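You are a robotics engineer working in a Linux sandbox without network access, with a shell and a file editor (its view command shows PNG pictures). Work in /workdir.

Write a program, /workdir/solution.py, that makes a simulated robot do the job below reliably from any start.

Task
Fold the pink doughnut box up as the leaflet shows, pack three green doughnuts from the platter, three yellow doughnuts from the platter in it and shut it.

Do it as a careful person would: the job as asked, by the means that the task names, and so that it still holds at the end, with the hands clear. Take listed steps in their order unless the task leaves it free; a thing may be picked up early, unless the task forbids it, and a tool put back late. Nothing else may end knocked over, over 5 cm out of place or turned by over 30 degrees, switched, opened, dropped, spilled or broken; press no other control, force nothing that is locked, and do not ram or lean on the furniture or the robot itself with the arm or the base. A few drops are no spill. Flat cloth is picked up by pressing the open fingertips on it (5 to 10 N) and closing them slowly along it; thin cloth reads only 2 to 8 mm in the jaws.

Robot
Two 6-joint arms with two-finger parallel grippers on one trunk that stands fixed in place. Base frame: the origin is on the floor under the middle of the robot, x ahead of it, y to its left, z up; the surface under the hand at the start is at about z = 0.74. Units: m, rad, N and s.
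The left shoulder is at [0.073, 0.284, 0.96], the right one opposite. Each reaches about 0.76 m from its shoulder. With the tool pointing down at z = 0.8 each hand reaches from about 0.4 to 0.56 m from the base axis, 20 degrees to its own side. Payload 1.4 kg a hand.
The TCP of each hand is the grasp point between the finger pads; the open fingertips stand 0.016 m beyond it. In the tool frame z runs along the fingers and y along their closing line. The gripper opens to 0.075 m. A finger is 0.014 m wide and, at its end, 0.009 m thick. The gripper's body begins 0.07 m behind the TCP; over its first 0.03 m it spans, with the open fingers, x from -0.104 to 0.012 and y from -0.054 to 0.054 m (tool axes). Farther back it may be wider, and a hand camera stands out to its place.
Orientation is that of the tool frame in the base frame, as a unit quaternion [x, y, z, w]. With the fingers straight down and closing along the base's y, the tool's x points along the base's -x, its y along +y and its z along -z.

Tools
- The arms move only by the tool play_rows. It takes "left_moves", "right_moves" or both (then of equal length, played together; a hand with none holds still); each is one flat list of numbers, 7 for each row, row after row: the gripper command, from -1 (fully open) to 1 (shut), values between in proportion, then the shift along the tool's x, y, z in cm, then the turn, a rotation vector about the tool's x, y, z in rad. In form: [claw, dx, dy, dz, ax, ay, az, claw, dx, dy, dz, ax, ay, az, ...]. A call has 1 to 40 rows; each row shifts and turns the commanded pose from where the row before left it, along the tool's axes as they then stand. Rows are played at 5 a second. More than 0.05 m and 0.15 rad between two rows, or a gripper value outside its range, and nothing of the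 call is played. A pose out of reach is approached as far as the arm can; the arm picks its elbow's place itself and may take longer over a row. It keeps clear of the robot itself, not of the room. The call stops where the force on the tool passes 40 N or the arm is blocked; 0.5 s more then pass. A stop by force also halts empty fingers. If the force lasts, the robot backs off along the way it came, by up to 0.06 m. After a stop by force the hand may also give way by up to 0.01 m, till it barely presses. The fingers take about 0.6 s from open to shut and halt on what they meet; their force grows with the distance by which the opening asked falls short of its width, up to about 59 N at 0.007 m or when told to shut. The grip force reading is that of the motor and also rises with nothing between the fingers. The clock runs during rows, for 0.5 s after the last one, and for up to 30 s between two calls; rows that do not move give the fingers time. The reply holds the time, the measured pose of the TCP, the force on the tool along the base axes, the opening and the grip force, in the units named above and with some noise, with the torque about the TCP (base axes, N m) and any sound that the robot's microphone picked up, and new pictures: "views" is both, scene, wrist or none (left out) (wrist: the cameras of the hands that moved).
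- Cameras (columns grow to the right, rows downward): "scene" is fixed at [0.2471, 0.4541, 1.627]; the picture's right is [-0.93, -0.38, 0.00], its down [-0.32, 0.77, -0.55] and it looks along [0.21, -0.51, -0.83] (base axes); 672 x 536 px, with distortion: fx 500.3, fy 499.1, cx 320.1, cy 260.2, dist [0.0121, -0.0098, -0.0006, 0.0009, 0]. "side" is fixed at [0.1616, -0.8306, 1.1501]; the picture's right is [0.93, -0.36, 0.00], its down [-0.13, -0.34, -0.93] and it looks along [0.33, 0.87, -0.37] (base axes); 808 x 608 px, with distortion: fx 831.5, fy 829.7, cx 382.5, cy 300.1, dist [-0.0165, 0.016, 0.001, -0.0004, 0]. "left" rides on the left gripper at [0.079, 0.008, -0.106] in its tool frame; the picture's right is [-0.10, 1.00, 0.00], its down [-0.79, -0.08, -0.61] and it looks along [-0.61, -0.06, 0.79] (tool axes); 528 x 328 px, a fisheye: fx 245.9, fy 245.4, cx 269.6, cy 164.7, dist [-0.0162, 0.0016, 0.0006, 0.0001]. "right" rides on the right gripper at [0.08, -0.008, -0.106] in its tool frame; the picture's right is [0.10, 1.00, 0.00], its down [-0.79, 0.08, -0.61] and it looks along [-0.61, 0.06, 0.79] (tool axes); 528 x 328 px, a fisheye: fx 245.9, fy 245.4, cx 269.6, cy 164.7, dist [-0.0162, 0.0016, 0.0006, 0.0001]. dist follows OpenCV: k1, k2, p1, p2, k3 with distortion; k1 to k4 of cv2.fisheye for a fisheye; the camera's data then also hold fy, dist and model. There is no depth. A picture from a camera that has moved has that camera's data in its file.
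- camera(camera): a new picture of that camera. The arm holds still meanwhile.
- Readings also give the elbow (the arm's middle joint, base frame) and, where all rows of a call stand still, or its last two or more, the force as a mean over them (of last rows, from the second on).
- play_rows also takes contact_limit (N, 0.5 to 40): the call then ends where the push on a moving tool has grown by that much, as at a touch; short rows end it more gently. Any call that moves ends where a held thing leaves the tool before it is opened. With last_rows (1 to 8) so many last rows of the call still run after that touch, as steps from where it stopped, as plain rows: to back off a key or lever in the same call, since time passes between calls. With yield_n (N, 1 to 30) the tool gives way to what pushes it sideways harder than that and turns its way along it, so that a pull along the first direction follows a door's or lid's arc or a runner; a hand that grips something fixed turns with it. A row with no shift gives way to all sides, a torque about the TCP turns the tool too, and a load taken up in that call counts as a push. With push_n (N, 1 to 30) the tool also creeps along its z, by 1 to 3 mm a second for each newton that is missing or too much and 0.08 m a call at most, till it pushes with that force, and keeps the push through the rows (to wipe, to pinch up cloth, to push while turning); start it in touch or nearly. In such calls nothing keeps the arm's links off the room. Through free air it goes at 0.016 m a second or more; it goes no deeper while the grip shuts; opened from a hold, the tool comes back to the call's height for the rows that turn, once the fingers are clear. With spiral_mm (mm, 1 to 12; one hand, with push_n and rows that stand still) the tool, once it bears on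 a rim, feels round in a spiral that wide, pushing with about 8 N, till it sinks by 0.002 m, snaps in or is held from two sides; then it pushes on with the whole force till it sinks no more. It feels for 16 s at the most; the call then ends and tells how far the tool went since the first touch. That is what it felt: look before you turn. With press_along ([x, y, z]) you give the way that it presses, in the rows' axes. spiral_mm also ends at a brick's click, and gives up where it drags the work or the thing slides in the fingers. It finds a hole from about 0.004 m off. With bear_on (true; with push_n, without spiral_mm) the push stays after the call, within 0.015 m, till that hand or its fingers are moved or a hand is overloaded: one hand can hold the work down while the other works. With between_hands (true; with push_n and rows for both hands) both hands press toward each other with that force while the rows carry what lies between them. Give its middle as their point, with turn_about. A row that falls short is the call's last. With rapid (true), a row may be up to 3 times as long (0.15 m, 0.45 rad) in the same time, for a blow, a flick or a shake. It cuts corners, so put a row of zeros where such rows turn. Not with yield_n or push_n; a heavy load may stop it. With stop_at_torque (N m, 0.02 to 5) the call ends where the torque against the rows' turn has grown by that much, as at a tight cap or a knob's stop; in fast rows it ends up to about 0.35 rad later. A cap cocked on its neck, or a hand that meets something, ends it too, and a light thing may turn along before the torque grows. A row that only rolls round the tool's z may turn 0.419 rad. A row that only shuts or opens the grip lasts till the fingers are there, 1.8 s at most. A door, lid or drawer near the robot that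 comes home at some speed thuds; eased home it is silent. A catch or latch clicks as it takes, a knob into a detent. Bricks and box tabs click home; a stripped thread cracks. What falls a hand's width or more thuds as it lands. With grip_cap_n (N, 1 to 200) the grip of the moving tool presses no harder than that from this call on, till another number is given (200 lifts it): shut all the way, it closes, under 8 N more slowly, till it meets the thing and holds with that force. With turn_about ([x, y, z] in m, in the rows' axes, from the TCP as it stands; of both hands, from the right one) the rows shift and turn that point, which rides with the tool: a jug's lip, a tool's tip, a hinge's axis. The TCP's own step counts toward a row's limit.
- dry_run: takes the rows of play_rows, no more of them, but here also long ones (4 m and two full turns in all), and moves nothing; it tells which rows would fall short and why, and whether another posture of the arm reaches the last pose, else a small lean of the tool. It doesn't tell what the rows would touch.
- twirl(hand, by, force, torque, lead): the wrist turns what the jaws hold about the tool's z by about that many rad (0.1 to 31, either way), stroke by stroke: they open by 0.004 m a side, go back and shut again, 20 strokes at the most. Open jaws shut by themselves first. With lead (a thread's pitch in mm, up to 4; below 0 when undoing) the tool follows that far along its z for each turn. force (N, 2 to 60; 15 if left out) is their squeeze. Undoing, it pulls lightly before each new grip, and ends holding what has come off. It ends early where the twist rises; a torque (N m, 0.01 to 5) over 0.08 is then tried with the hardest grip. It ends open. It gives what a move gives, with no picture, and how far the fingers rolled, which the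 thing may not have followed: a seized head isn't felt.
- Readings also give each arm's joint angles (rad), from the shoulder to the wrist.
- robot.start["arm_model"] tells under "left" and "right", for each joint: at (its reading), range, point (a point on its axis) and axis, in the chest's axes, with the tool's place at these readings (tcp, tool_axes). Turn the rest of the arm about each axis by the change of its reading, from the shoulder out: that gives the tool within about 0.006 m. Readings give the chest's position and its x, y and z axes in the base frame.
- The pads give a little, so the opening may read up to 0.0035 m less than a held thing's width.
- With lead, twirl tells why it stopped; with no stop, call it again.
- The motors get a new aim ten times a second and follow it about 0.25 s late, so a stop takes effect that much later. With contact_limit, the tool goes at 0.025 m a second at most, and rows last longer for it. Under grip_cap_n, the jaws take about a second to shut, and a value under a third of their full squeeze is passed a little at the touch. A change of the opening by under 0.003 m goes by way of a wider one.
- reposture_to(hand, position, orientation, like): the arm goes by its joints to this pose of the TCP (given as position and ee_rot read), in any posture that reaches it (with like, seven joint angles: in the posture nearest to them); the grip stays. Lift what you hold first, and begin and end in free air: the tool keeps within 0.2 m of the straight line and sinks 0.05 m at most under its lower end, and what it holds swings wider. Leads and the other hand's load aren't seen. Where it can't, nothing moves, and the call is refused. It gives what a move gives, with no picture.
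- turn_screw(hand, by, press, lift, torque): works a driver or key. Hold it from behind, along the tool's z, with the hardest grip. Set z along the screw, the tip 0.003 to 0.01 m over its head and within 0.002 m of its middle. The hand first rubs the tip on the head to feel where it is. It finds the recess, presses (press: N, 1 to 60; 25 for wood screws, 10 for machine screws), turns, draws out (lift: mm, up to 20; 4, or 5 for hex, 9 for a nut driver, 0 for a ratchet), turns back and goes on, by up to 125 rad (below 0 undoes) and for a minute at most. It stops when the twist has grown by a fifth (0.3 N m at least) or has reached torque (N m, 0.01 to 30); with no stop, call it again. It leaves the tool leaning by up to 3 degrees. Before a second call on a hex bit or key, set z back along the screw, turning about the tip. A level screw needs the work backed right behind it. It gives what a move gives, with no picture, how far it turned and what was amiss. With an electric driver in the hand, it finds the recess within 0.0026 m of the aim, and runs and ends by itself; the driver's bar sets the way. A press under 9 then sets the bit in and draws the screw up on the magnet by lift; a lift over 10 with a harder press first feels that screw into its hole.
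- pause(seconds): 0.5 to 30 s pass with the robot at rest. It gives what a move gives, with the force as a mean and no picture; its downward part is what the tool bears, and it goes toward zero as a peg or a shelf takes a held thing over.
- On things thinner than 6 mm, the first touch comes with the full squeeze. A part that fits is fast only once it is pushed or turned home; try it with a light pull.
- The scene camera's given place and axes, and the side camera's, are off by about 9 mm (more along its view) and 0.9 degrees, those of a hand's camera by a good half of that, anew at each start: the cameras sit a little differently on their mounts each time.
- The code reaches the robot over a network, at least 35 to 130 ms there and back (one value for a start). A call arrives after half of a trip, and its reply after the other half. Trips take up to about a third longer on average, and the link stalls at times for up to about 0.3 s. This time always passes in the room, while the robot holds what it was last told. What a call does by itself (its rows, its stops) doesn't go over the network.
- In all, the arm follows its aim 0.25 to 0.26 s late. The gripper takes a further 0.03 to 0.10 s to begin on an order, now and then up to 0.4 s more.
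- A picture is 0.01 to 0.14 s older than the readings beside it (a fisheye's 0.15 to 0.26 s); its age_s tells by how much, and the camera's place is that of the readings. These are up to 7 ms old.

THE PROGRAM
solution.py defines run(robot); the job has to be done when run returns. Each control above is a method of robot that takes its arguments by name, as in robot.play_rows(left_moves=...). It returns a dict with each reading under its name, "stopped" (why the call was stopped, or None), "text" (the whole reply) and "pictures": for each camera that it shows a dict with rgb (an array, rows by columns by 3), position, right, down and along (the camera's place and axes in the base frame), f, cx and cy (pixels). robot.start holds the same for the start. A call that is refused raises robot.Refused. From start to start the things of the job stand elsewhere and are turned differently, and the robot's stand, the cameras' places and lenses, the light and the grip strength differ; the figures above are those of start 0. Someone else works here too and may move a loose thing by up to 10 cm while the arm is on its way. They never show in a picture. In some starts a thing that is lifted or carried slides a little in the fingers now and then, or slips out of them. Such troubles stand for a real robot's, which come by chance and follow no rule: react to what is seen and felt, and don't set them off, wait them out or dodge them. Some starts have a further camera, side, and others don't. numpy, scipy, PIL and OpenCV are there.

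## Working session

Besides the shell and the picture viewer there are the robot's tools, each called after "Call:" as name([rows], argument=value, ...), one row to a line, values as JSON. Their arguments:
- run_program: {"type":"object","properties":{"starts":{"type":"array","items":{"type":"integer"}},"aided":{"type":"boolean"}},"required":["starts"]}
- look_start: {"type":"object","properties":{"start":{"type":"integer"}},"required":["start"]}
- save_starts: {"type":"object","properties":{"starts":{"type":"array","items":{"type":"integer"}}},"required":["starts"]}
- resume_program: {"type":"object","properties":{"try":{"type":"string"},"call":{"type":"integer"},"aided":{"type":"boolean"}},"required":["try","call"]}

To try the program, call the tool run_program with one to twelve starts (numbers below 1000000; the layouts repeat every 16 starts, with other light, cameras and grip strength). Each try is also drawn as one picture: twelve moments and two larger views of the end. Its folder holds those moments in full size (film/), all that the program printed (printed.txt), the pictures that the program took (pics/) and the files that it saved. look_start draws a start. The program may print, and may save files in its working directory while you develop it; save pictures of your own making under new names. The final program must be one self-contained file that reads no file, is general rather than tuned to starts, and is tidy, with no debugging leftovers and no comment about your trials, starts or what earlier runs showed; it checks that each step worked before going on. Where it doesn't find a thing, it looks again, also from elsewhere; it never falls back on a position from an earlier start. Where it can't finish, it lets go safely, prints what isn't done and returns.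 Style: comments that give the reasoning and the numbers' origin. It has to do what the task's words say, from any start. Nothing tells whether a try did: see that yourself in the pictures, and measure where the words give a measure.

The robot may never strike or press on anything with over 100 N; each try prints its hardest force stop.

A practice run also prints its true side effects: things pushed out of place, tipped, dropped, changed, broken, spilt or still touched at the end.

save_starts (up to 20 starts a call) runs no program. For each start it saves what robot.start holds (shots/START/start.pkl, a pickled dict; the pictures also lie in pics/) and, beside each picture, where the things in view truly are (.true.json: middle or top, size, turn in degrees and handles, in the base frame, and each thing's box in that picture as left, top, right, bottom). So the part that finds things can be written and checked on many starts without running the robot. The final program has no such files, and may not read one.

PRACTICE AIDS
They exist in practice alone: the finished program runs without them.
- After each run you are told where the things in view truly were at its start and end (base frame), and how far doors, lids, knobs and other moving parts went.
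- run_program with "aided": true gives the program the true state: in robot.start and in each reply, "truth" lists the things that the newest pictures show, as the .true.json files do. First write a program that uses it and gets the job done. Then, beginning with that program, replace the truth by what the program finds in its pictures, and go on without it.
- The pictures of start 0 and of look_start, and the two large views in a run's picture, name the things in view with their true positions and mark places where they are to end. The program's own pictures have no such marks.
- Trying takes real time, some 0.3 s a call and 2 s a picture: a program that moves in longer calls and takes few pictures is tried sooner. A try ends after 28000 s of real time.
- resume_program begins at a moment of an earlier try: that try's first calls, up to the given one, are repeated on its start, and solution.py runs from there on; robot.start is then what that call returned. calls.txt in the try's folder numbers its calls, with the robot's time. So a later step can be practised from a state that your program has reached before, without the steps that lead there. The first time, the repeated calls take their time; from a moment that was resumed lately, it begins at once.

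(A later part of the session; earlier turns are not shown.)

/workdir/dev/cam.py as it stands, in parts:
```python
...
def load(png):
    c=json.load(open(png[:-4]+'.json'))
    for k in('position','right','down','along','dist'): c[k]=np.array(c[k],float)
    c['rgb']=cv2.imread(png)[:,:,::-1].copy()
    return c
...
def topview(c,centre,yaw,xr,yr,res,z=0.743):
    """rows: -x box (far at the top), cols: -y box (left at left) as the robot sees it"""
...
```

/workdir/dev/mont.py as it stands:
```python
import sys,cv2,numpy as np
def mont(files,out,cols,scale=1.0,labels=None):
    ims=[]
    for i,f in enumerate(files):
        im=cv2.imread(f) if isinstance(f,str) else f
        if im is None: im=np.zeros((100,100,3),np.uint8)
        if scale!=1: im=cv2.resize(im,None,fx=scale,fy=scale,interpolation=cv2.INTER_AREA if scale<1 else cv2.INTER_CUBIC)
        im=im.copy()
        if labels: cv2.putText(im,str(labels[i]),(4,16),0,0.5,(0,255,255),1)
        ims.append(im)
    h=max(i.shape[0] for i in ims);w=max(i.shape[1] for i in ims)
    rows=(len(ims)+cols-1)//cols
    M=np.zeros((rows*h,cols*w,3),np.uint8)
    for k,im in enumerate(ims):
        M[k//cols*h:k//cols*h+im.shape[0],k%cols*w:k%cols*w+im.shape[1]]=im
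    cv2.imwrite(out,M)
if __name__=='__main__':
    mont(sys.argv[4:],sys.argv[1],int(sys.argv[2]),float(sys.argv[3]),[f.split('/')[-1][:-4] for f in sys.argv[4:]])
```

View /workdir/view/a.png

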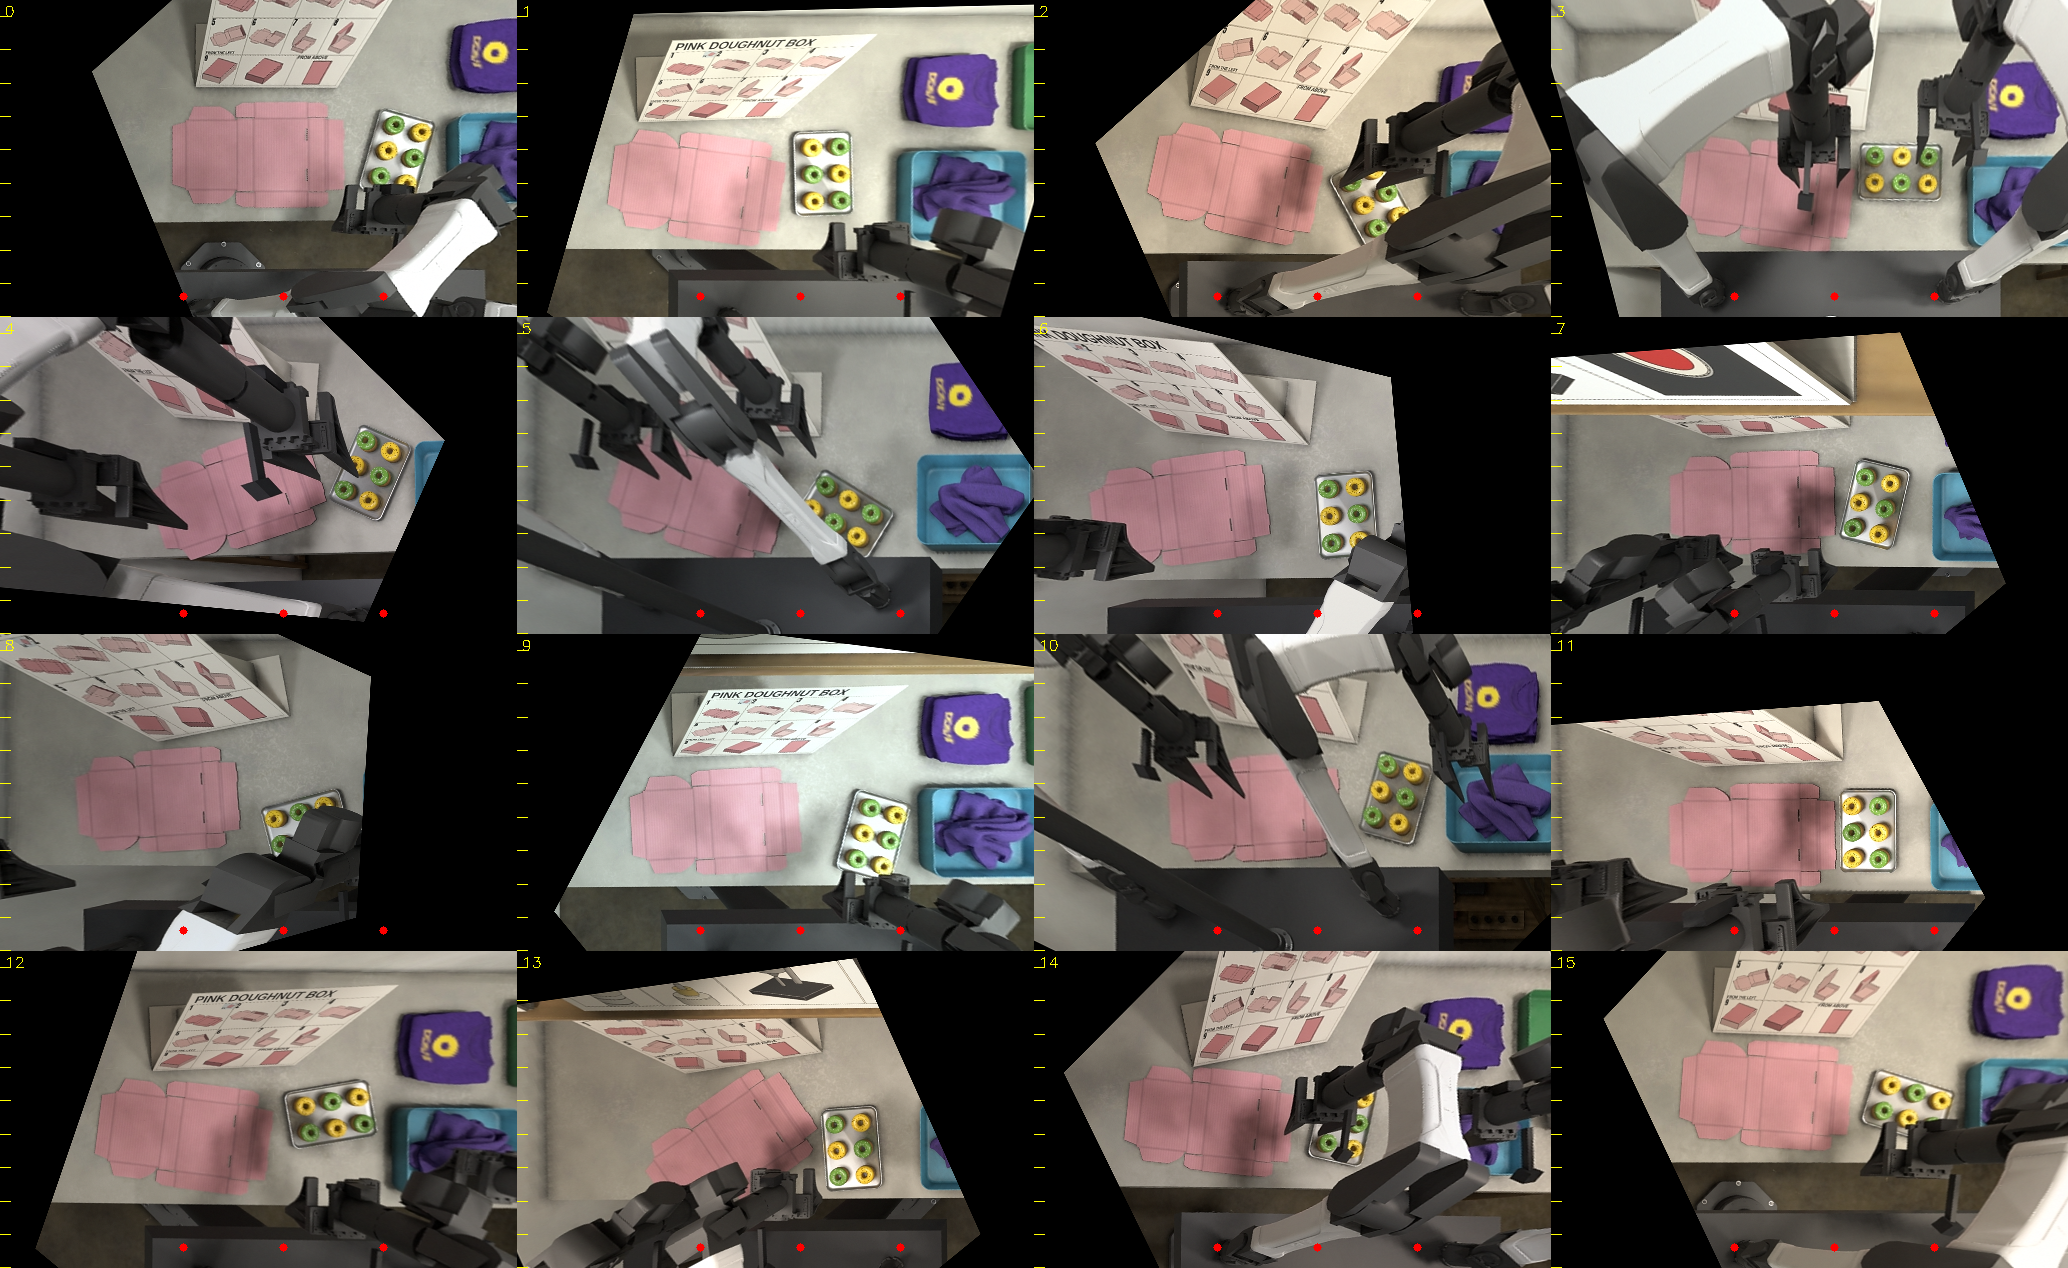

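View /workdir/view/b.png

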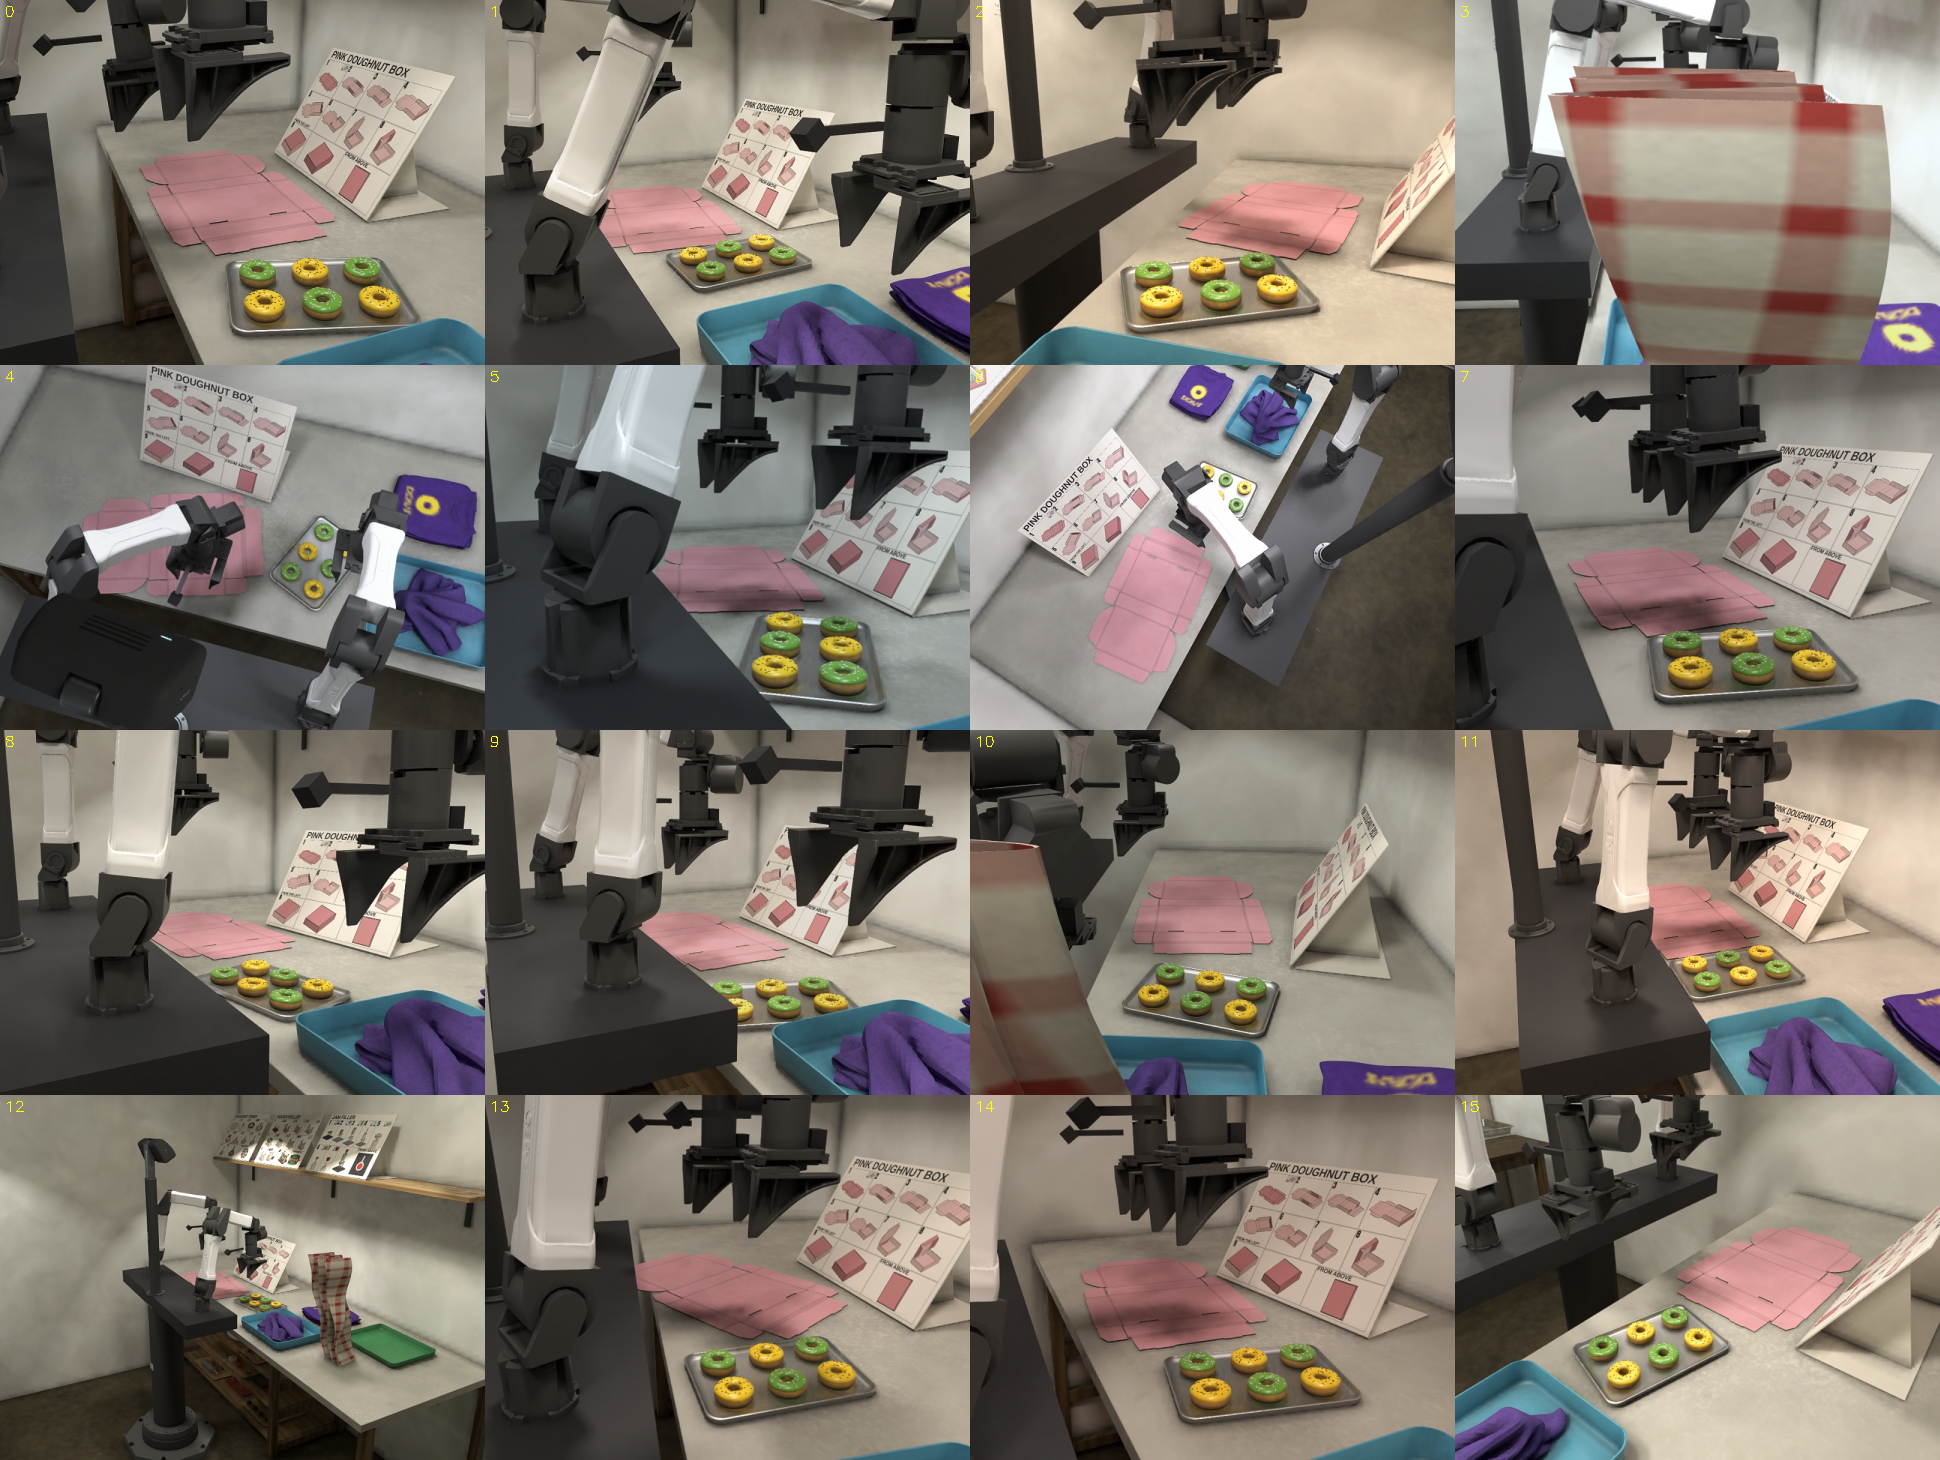

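```bash
cd /workdir/dev; python3 -c "
from cam import *
from mont import mont
ims=[]
for i in (1,9):
    c=load(f'../shots/{i}/pics/000_scene.png')
    b=json.load(open(f'../shots/{i}/pics/000_scene.true.json'))['things'][0]
    res=0.0004
    im=topview(c,b['centre'],np.radians(b['yaw']),(-0.19,0.19),(-0.23,0.37),res,0.743)[:,:,::-1].copy()
    im=cv2.convertScaleAbs(im,alpha=2.0,beta=-230)
    ims.append(im)
mont(ims,'../view/a.png',1,1)
a=cv2.imread('../shots/0/pics/000_side.png')[0:260,30:520]
b=cv2.imread('../shots/4/pics/000_scene.png')[0:400,220:672]
f=lambda a,s:cv2.resize((255*(a/255.)**0.5).astype(np.uint8),None,fx=s,fy=s,interpolation=cv2.INTER_CUBIC)
c=cv2.imread('../shots/0/pics/000_left.png')
d=cv2.imread('../shots/1/pics/000_side.png')[0:480,480:808]
mont([f(a,2),f(b,1.7),f(c,1.8),f(d,1.5)],'../view/b.png',2)
"
```

```text
(no output)
```

View /workdir/view/a.png

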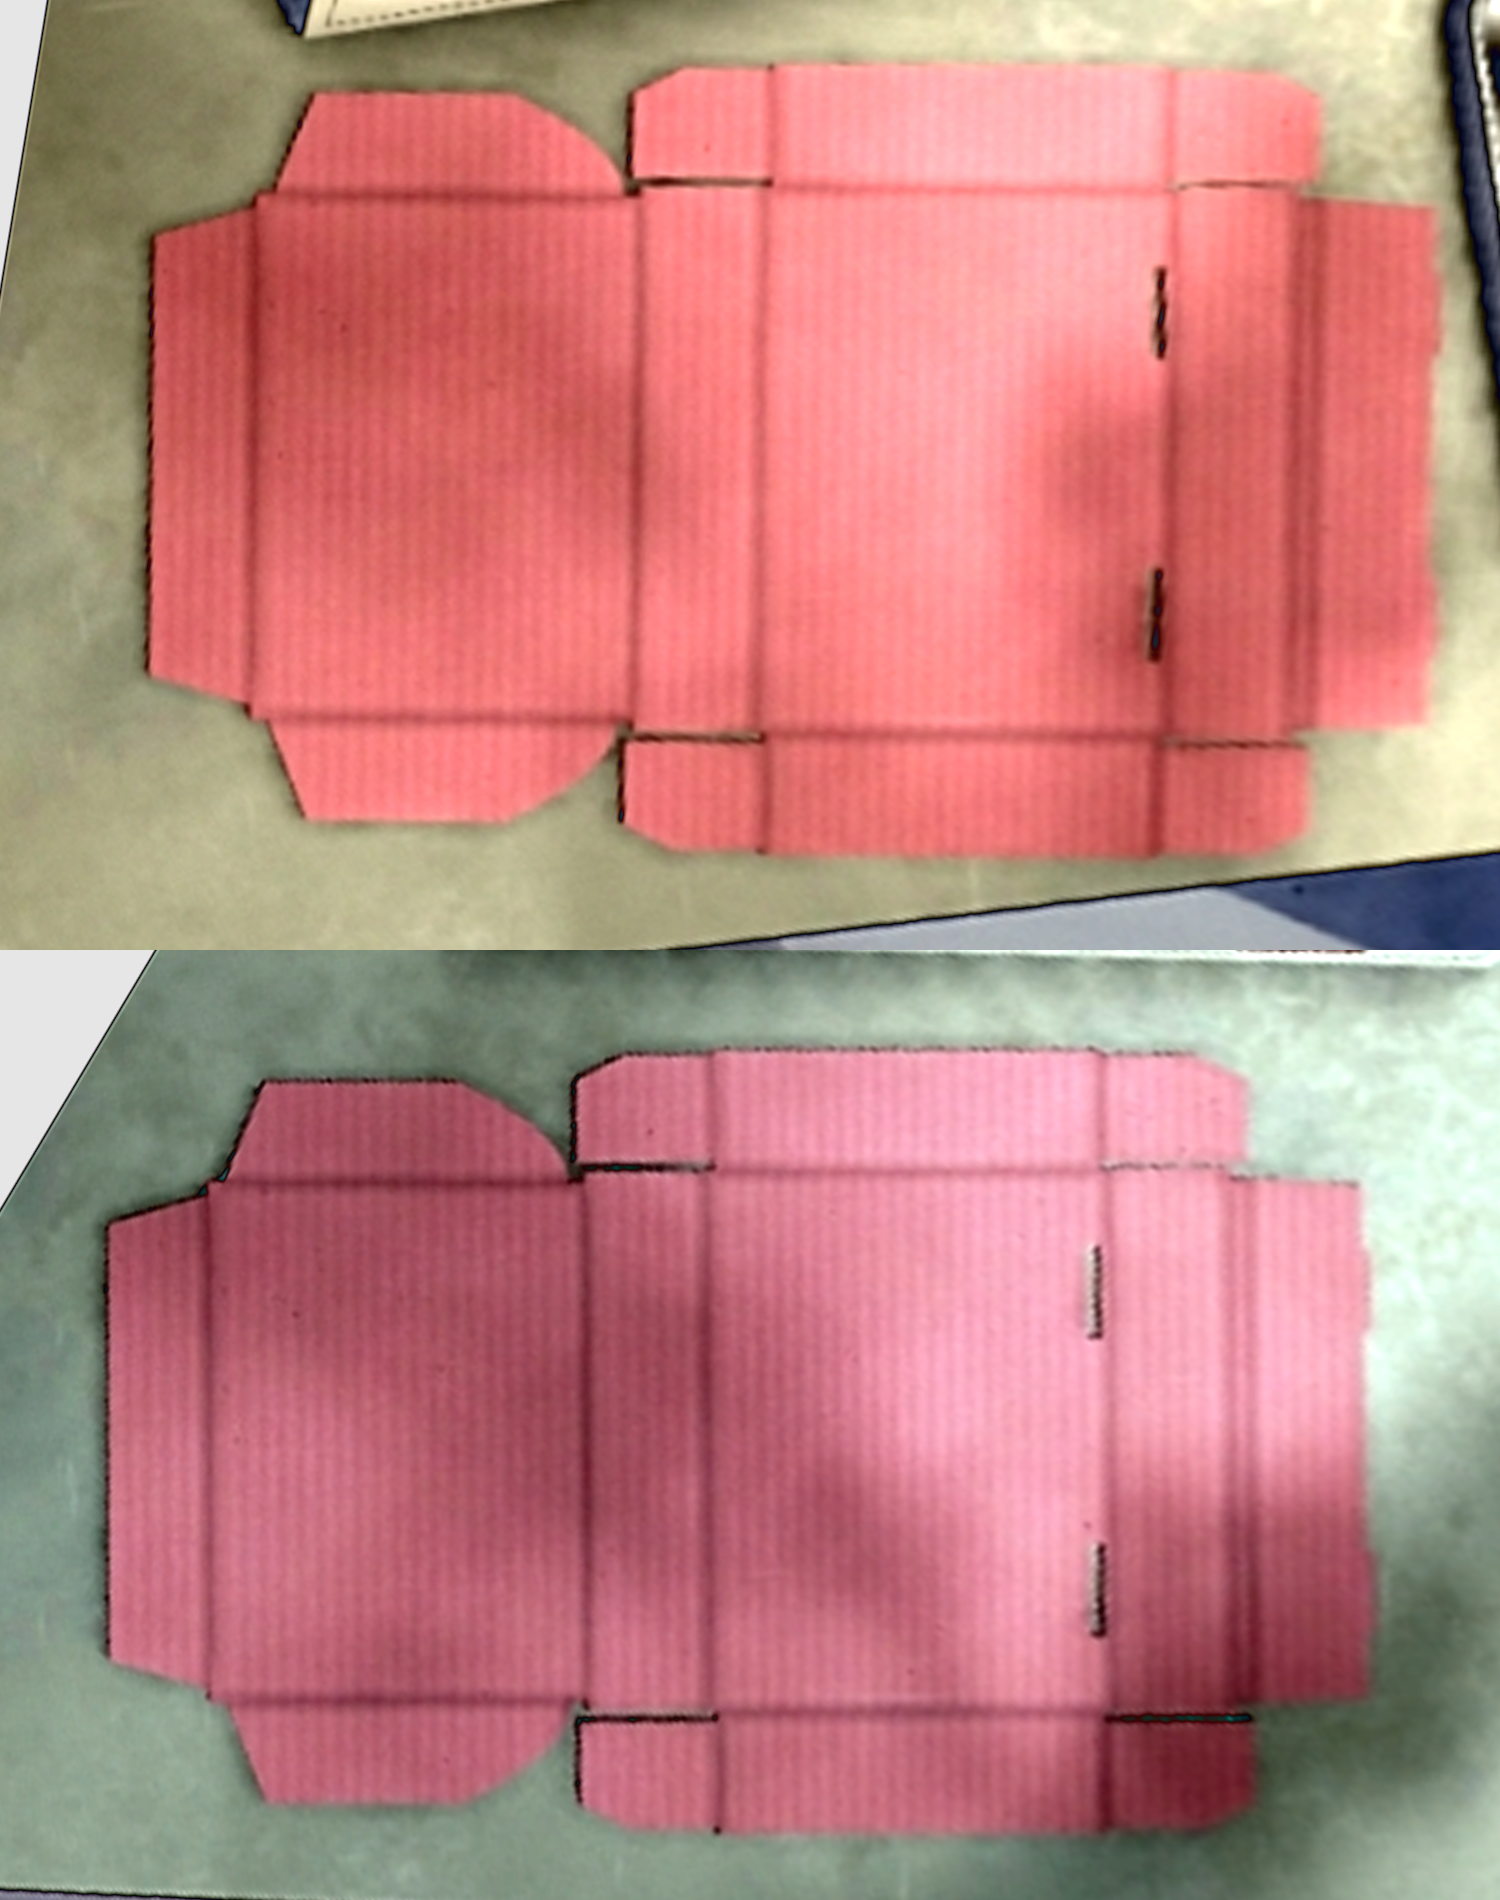

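View /workdir/view/b.png

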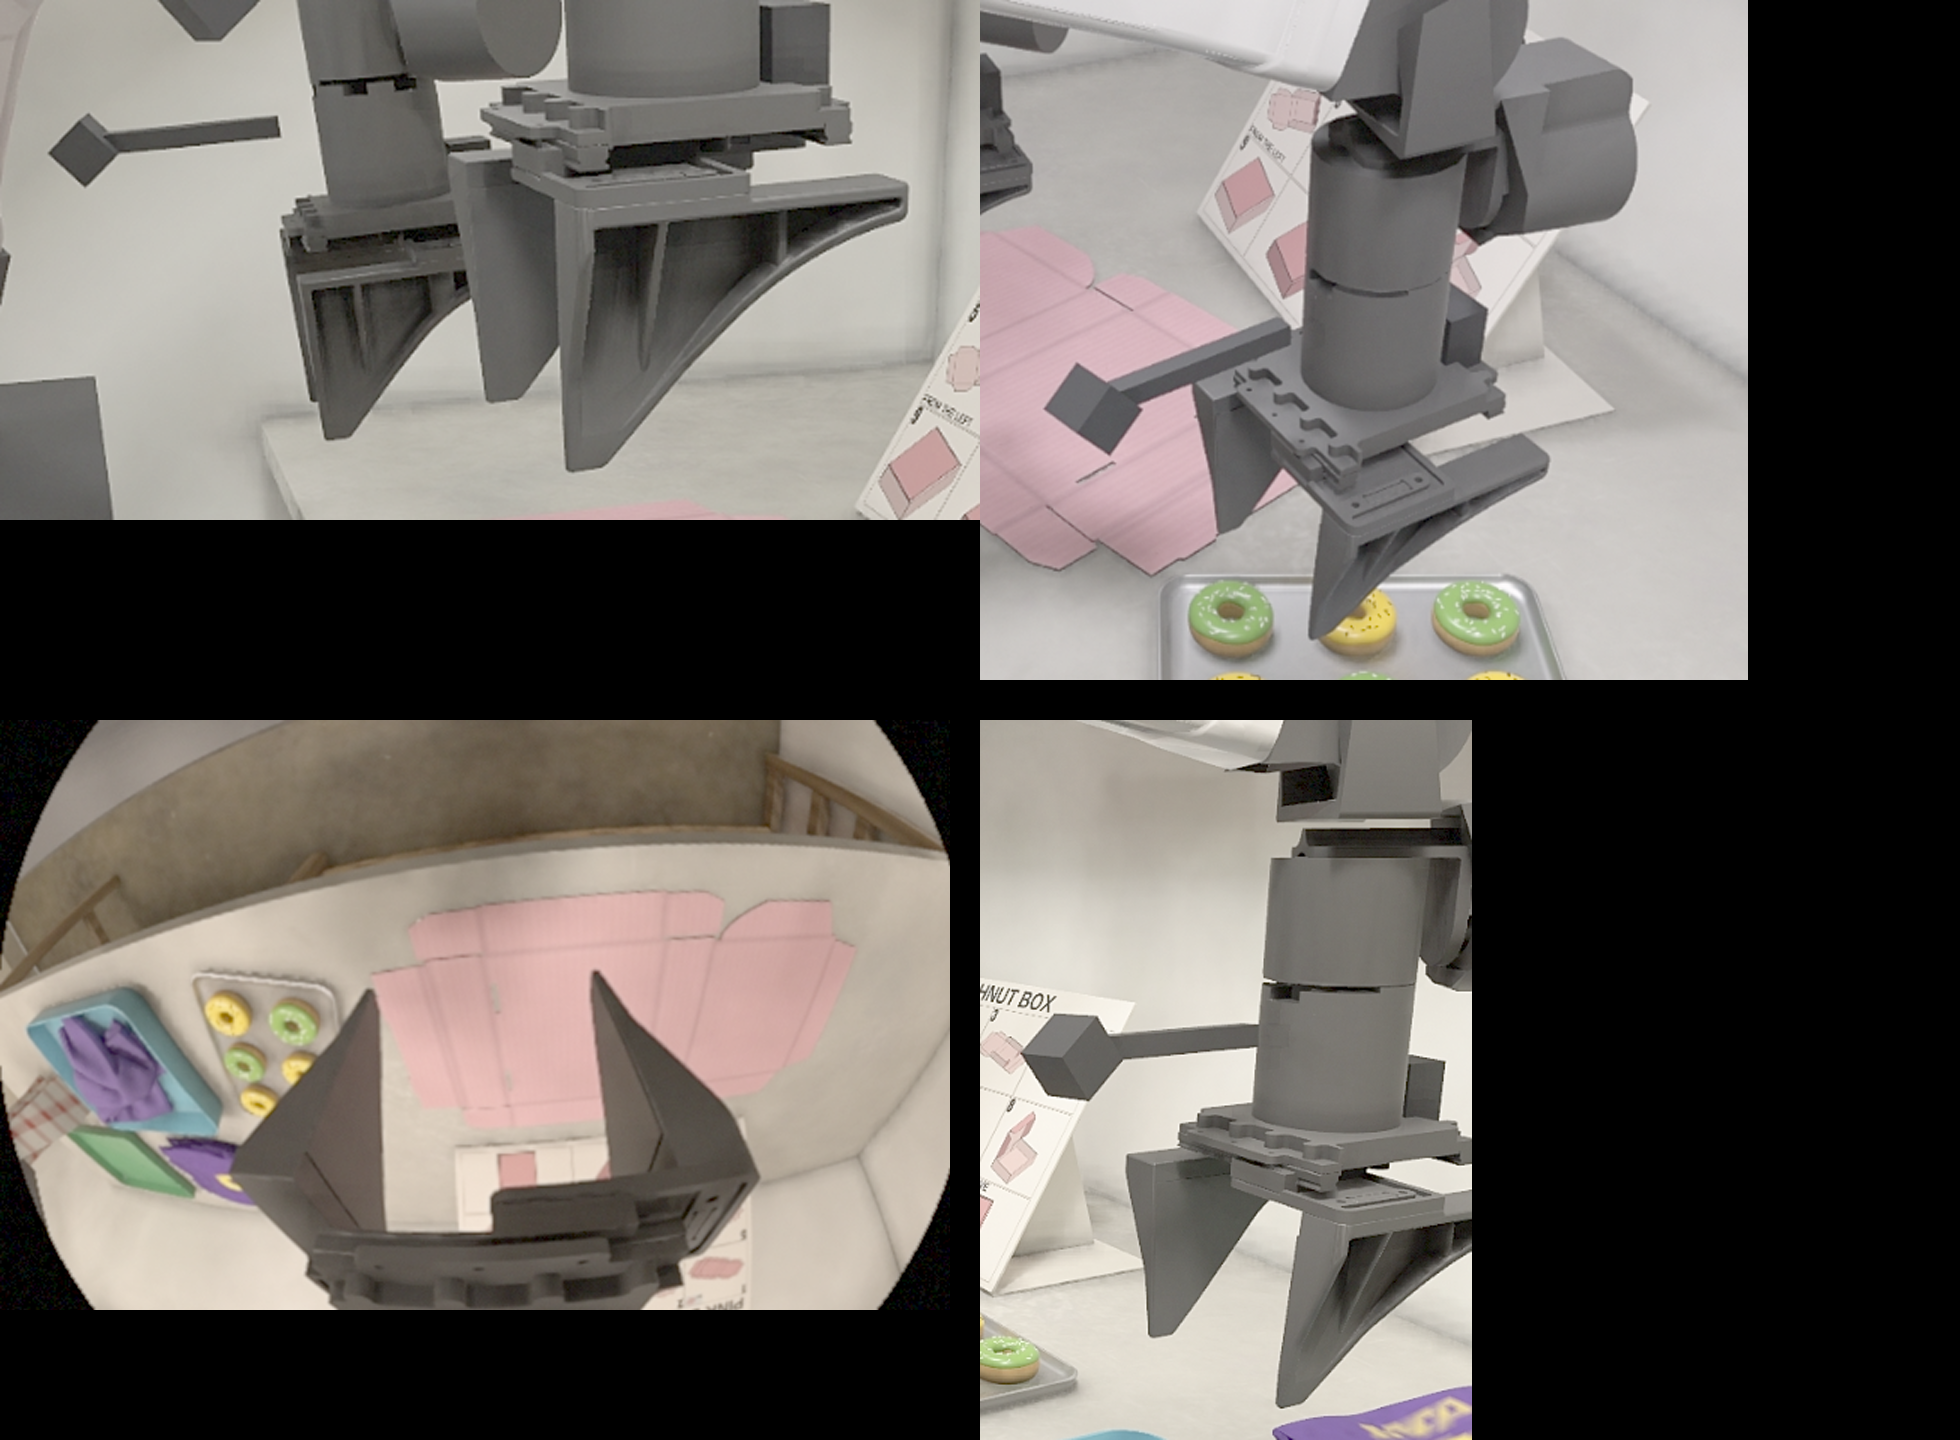

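```bash
cd /workdir; cat > dev/lib.py <<'E'
import numpy as np, pickle
from scipy.spatial.transform import Rotation as Rot
np.set_printoptions(precision=4,suppress=True,linewidth=160)
def rv(v): return Rot.from_rotvec(v).as_matrix()
def logR(R): return Rot.from_matrix(R).as_rotvec()
def pose(p,R):
    T=np.eye(4);T[:3,:3]=R;T[:3,3]=p;return T
def inv(T): return pose(-T[:3,:3].T@T[:3,3],T[:3,:3].T)
DOWN=np.diag([-1.,1,-1])
def ori(yaw=0,tilt=0,tdir=0):
    """tool down, turned by yaw about z, then its fingers tilted towards the heading tdir (deg)"""
    y,t,d=np.radians([yaw,tilt,tdir])
    return rv(t*np.array([np.sin(d),-np.cos(d),0]))@rv([0,0,y])@DOWN
J=[0,1,3,4,5,6]
class Kin:
    def __init__(s,m,chest=(0,0,0.96)):
        s.at=np.array(m['at'])[J];s.rng=np.array(m['range'])[J]
        s.pt=np.array(m['point'])[J]+chest;s.ax=np.array(m['axis'])[J];s.ax/=np.linalg.norm(s.ax,axis=1)[:,None]
        U,_,V=np.linalg.svd(np.array(m['tool_axes']).T)
        s.T0=pose(np.array(m['tcp'])+chest,U@V)
    def fk(s,q,full=False):
        T=np.eye(4);P=[];A=[]
        for i in range(6):
            P.append(T[:3,:3]@s.pt[i]+T[:3,3]);A.append(T[:3,:3]@s.ax[i])
            R=rv(s.ax[i]*(q[i]-s.at[i]));T=T@pose(s.pt[i]-R@s.pt[i],R)
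        T=T@s.T0
        return (T,np.array(P),np.array(A)) if full else T
    def ik(s,T,q,n=40):
        q=np.array(q,float)
        for _ in range(n):
            C,P,A=s.fk(q,True)
            e=np.r_[T[:3,3]-C[:3,3],0.2*logR(T[:3,:3]@C[:3,:3].T)]
            if np.linalg.norm(e)<1e-5:break
            Jm=np.r_[np.cross(A,C[:3,3]-P).T,0.2*A.T]
            d=np.linalg.solve(Jm.T@Jm+1e-5*np.eye(6),Jm.T@e)
            q=np.clip(q+d*min(1,0.4/np.abs(d).max()),s.rng[:,0],s.rng[:,1])
        return q,np.linalg.norm(e)
def meas(r,h): return pose(r[h+'_position'],Rot.from_quat(r[h+'_ee_rot']).as_matrix())
def interp(A,B,t):
    return pose(A[:3,3]+(B[:3,3]-A[:3,3])*t,A[:3,:3]@rv(t*logR(A[:3,:3].T@B[:3,:3])))
E
cat > solution.py <<'E'
import sys,os; sys.path.insert(0,'/workdir/dev')
from lib import *
import time
def run(robot):
    print(os.getcwd())
    r=robot.start
    K={h:Kin(r['arm_model'][h]) for h in('left','right')}
    cmd={h:meas(r,h) for h in K}
    log=[]
    def go(h,T,g=-1,views='none',**k):
        A=cmd[h];n=int(max(1,np.ceil(np.linalg.norm(T[:3,3]-A[:3,3])/0.025),np.ceil(np.linalg.norm(logR(A[:3,:3].T@T[:3,:3]))/0.1)))
        rows=[];P=A
        for i in range(1,n+1):
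            Q=interp(A,T,i/n);D=inv(P)@Q;P=Q
            rows+=[g,*(100*D[:3,3]),*logR(D[:3,:3])]
        t=time.time()
        r=getattr(robot,'play_rows')(**{h+'_moves':[float(x) for x in rows]},views=views,**k)
        cmd[h]=T;M=meas(r,h);q=np.array(r[h+'_joint angles'])[J];F=K[h].fk(q)
        qc,e=K[h].ik(T,q)
        print(h,n,'t%.1f real%.1f'%(r['clock'],time.time()-t),r['stopped'],'err',(M[:3,3]-T[:3,3])*1e3,np.degrees(logR(M[:3,:3]@T[:3,:3].T)).round(1),'fk',((F[:3,3]-M[:3,3])*1e3).round(1),'dq',(q-qc).round(3),'%.3f'%e,r[h+'_contact_force'])
        log.append((h,T,r))
        return r
    go('right',pose([0.3,-0.4,0.98],ori(-20)))
    for p,o in [([0.36,0.1,0.93],ori(-20)),([0.42,0.1,0.87],ori(-20)),([0.42,0.1,0.87],ori(-20)),([0.45,0.2,0.87],ori(20,10,0)),([0.45,0.0,0.87],ori(-70,15,-30)),([0.50,0.1,0.88],ori(-100,25,-30)),([0.45,0.1,0.87],ori(60,10,-30)),([0.40,0.2,0.85],ori(0,10,180)),([0.40,0.05,0.82],ori(-30,0,0)),([0.55,0.1,0.9],ori(-20,35,-20)),([0.42,0.1,0.87],ori(-20))]:
        r=go('left',pose(p,o),views='wrist')
    print(r['text'])
    r=go('left',pose([0.42,0.1,0.87],ori(-20)),g=1,views='both')
    print(r['text'])
    pickle.dump(log,open('log.pkl','wb'))
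E
```

```text
(no output)
```

Call:
run_program(starts=[0])

```text
start 0: the program ran to its end; ended at 30 s after 13 calls; force stops 0; side effects: none; picture: runs/003_start0/film.png
truly, at the start (base frame, m): pink doughnut box middle [0.498, 0.026, 0.741], turned -1.0 degrees; green doughnut middle [0.426, -0.252, 0.755], turned 73.0 degrees; pink doughnut box inside top [0.498, 0.027, 0.743], turned -1.0 degrees; green doughnut middle [0.478, -0.349, 0.755], turned -74.0 degrees; green doughnut middle [0.576, -0.296, 0.755], turned -3.0 degrees; yellow doughnut middle [0.553, -0.371, 0.755], turned 68.0 degrees; yellow doughnut middle [0.501, -0.274, 0.755], turned -145.0 degrees; yellow doughnut middle [0.404, -0.326, 0.755], turned 144.0 degrees; pink doughnut box left front ear middle [0.363, -0.08, 0.741], turned to -0.0 degrees (shut 90.0, open 0.0); pink doughnut box left side middle [0.364, 0.027, 0.741], turned to 0.0 degrees (shut 90.0, open 0.0); pink doughnut box left back ear middle [0.365, 0.133, 0.741], turned to 0.0 degrees (shut 90.0, open 0.0); pink doughnut box front wall middle [0.497, -0.081, 0.741], turned to -0.0 degrees (shut 90.0, open 0.0); pink doughnut box wall top middle [0.496, -0.108, 0.741], turned to -0.0 degrees (shut 90.0, open 0.0); pink doughnut box inner wall middle [0.496, -0.136, 0.741], turned to -0.0 degrees (shut 90.0, open 0.0); platter middle [0.49, -0.311, 0.746], turned -107.0 degrees; pink doughnut box back wall middle [0.499, 0.132, 0.741], turned to -0.0 degrees (shut 90.0, open 0.0)
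truly, at the end (base frame, m): pink doughnut box middle [0.498, 0.026, 0.741], turned -1.0 degrees; green doughnut middle [0.426, -0.252, 0.755], turned 73.0 degrees; pink doughnut box inside top [0.498, 0.027, 0.743], turned -1.0 degrees; green doughnut middle [0.478, -0.349, 0.755], turned -74.0 degrees; green doughnut middle [0.576, -0.296, 0.755], turned -3.0 degrees; yellow doughnut middle [0.553, -0.371, 0.755], turned 68.0 degrees; yellow doughnut middle [0.501, -0.274, 0.755], turned -145.0 degrees; yellow doughnut middle [0.404, -0.326, 0.755], turned 144.0 degrees; pink doughnut box left back ear middle [0.365, 0.133, 0.741], turned to 0.0 degrees (shut 90.0, open 0.0); pink doughnut box left side middle [0.364, 0.027, 0.741], turned to 0.0 degrees (shut 90.0, open 0.0); pink doughnut box back wall middle [0.499, 0.132, 0.741], turned to -0.0 degrees (shut 90.0, open 0.0); pink doughnut box left lid wing middle [0.377, 0.237, 0.741], turned to 0.0 degrees (shut 90.0, open 0.0); pink doughnut box lid middle [0.5, 0.233, 0.741], turned to 0.0 degrees (shut 90.0, open 0.0); pink doughnut box left front ear middle [0.363, -0.08, 0.741], turned to -0.0 degrees (shut 90.0, open 0.0); pink doughnut box front wall middle [0.497, -0.081, 0.741], turned to -0.0 degrees (shut 90.0, open 0.0); pink doughnut box right back ear middle [0.632, 0.13, 0.741], turned to 0.0 degrees (shut 90.0, open 0.0)
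truly, parts that move: pink doughnut box left front ear turns from 90 (shut) to 0 (open) degrees: -0 at the start, -0 to -0 on the way, -0 at the end; pink doughnut box left side turns from 90 (shut) to 0 (open) degrees: 0 at the start, 0 to 0 on the way, 0 at the end; pink doughnut box left back ear turns from 90 (shut) to 0 (open) degrees: 0 at the start, 0 to 0 on the way, 0 at the end; pink doughnut box front wall turns from 90 (shut) to 0 (open) degrees: -0 at the start, -0 to -0 on the way, -0 at the end; pink doughnut box wall top turns from 90 (shut) to 0 (open) degrees: -0 at the start, -0 to -0 on the way, -0 at the end; pink doughnut box inner wall turns from 90 (shut) to 0 (open) degrees: -0 at the start, -0 to -0 on the way, -0 at the end; pink doughnut box back wall turns from 90 (shut) to 0 (open) degrees: -0 at the start, -0 to -0 on the way, -0 at the end; pink doughnut box left lid wing turns from 90 (shut) to 0 (open) degrees: 0 at the start, 0 to 0 on the way, 0 at the end
03  0.014 -0.003  0.003  0.003  0.   ] 0.000 [2.8, -2.2, -1.1]
left 11 t22.6 real4.3 None err [ 0.6 -2.2  2. ] [-0.5 -0.2  0. ] fk [-0.4 -0.4 -0. ] dq [ 0.003 -0.004 -0.002  0.001 -0.008  0.003] 0.000 [2.3, -0.7, 0.1]
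left 7 t24.6 real4.2 None err [-3.   0.8  2.8] [-0.4  0.3  0.6] fk [-0.1  0.2 -0.4] dq [-0.003 -0.015  0.018 -0.002 -0.011  0.008] 0.000 [-4.6, 3.3, -0.1]
left 8 t26.8 real3.5 None err [-2.8 -0.1 -8. ] [0.1 1.2 0.3] fk [0.3 0.3 0.2] dq [ 0.001  0.014 -0.     0.007 -0.001  0.009] 0.000 [1.4, -0.7, -0.1]
left 7 t28.8 real5.1 None err [0.5 1.8 2.6] [-0.  -0.7  0.1] fk [-0.2  0.   0.3] dq [-0.002 -0.017  0.016 -0.01   0.005 -0.002] 0.000 [-4.4, 4.0, -0.9]
clock: 28.8
left_position: [0.4205, 0.1018, 0.8726]
left_ee_rot: [0.173, 0.985, 0.001, 0.006]
left_contact_force: [-4.4, 4.0, -0.9]
left_ft_torque: [0.01, -0.04, -0.04]
left_grip_width: 0.075
left_grasp_force: 0.0
left_joint angles: [0.49, 0.764, 0.0, 1.194, 1.173, 1.576, 0.141]
left_elbow: [0.2386, 0.2038, 1.1476]
right_position: [0.3, -0.3996, 0.9815]
right_ee_rot: [0.169, 0.986, -0.001, 0.003]
right_contact_force: [0.3, 1.1, 0.2]
right_ft_torque: [0.03, 0.01, 0.04]
right_grip_width: 0.0751
right_grasp_force: 0.1
right_joint angles: [-0.386, 0.115, 0.0, 1.696, 1.325, 1.573, -0.044]
right_elbow: [0.1077, -0.3175, 1.2194]
left joints allow a turn about the tool's z of: [2.269, -1.92]
chest position: [0.0001, -0.0, 0.9601]
chest axes: [[1.0, 0.0, 0.0], [0.0, 1.0, 0.0], [0.0, 0.0, 1.0]]
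left 1 t30.0 real4.7 None err [-0.9  1.7  2.6] [ 0.1 -0.1  0.1] fk [ 0.2  0.4 -0.2] dq [-0.002 -0.011  0.009  0.     0.005  0.002] 0.000 [-2.7, 1.6, -0.3]
clock: 30.0
left_position: [0.4191, 0.1017, 0.8726]
left_ee_rot: [0.173, 0.985, 0.001, 0.001]
left_contact_force: [-2.7, 1.6, -0.3]
left_mean force: [-2.43, 1.58, -0.16]
left_ft_torque: [0.01, -0.04, -0.02]
left_grip_width: 0.0
left_grasp_force: 44.0
left_joint angles: [0.49, 0.77, 0.0, 1.187, 1.183, 1.576, 0.145]
left_elbow: [0.2402, 0.2024, 1.1508]
right_position: [0.3001, -0.3995, 0.9815]
right_ee_rot: [0.169, 0.986, -0.001, 0.003]
right_contact_force: [0.2, -0.4, 0.5]
right_mean force: [-0.67, 0.17, 0.44]
right_ft_torque: [0.01, -0.01, 0.05]
right_grip_width: 0.0751
right_grasp_force: 0.1
right_joint angles: [-0.386, 0.115, 0.0, 1.696, 1.325, 1.573, -0.044]
right_elbow: [0.1077, -0.3175, 1.2194]
left joints allow a turn about the tool's z of: [2.269, -1.92]
chest position: [0.0001, -0.0, 0.9601]
chest axes: [[1.0, 0.0, 0.0], [0.0, 1.0, 0.0], [0.0, 0.0, 1.0]]
```

```bash
cd /workdir; head -12 runs/003_start0/printed.txt; ls runs/003_start0; cd dev; python3 mont.py ../view/a.png 3 1.0 ../runs/003_start0/pics/0{02,04,05,06,07,08,09,10,11,12,13}_left.png
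```

```text
/workdir/runs/003_start0
right 4 t1.6 real1.7 None err [0.5 0.8 2.5] [-0.2 -0.4  0.7] fk [-0.   0.1  0.1] dq [ 0.006 -0.008 -0.003  0.001  0.002 -0.006] 0.000 [-2.0, -0.2, -0.5]
left 7 t3.6 real3.6 None err [ 0.4 -1.3  3.2] [-0.2 -0.1  0.5] fk [ 0.4  0.1 -0.2] dq [-0.     0.001 -0.014  0.009 -0.002  0.009] 0.000 [-1.8, 0.5, 0.5]
left 4 t5.0 real2.8 None err [-5.   0.5  2.3] [0.2 0.3 0.1] fk [ 0.1 -0.3  0. ] dq [ 0.004 -0.017  0.021  0.    -0.002  0.005] 0.000 [-4.5, 2.4, 0.3]
left 1 t5.8 real2.2 None err [-5.   0.5  2.4] [0.2 0.3 0.1] fk [ 0.1 -0.4  0.3] dq [ 0.004 -0.018  0.021  0.    -0.002  0.005] 0.000 [-3.5, 0.4, -1.0]
left 8 t8.0 real3.0 None err [-2.1 -1.  -3.3] [-0.   0.5 -0.7] fk [0.5 0.1 0.5] dq [ 0.003  0.005  0.004 -0.003 -0.003 -0.008] 0.000 [5.8, -1.4, -0.4]
left 16 t11.8 real5.8 None err [0.4 1.9 2.6] [-0.3 -0.2  0.7] fk [-0.   0.2 -0.3] dq [-0.004 -0.01   0.01  -0.003  0.001  0.009] 0.000 [-3.9, 4.5, -1.2]
left 6 t13.6 real4.0 None err [-1.7  0.1 -4.9] [0.6 0.8 0.4] fk [-0.5  0.1 -0.4] dq [ 0.004  0.014 -0.005  0.009  0.008  0.01 ] 0.000 [1.6, -0.9, -0.9]
left 28 t19.8 real7.9 None err [-1.  -0.2 -5.1] [ 0.4  0.6 -0.2] fk [-0.3 -0.2 -0.1] dq [ 0.003  0.014 -0.003  0.003  0.003  0.   ] 0.000 [2.8, -2.2, -1.1]
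left 11 t22.6 real4.3 None err [ 0.6 -2.2  2. ] [-0.5 -0.2  0. ] fk [-0.4 -0.4 -0. ] dq [ 0.003 -0.004 -0.002  0.001 -0.008  0.003] 0.000 [2.3, -0.7, 0.1]
left 7 t24.6 real4.2 None err [-3.   0.8  2.8] [-0.4  0.3  0.6] fk [-0.1  0.2 -0.4] dq [-0.003 -0.015  0.018 -0.002 -0.011  0.008] 0.000 [-4.6, 3.3, -0.1]
left 8 t26.8 real3.5 None err [-2.8 -0.1 -8. ] [0.1 1.2 0.3] fk [0.3 0.3 0.2] dq [ 0.001  0.014 -0.     0.007 -0.001  0.009] 0.000 [1.4, -0.7, -0.1]
calls.txt
film
film.png
log.pkl
pics
printed.txt
solution.py[ WARN:0@0.029] global loadsave.cpp:275 findDecoder imread_('../runs/003_start0/pics/004_left.png'): can't open/read file: check file path/integrity
[ WARN:0@0.058] global loadsave.cpp:275 findDecoder imread_('../runs/003_start0/pics/008_left.png'): can't open/read file: check file path/integrity
[ WARN:0@0.077] global loadsave.cpp:275 findDecoder imread_('../runs/003_start0/pics/011_left.png'): can't open/read file: check file path/integrity
```

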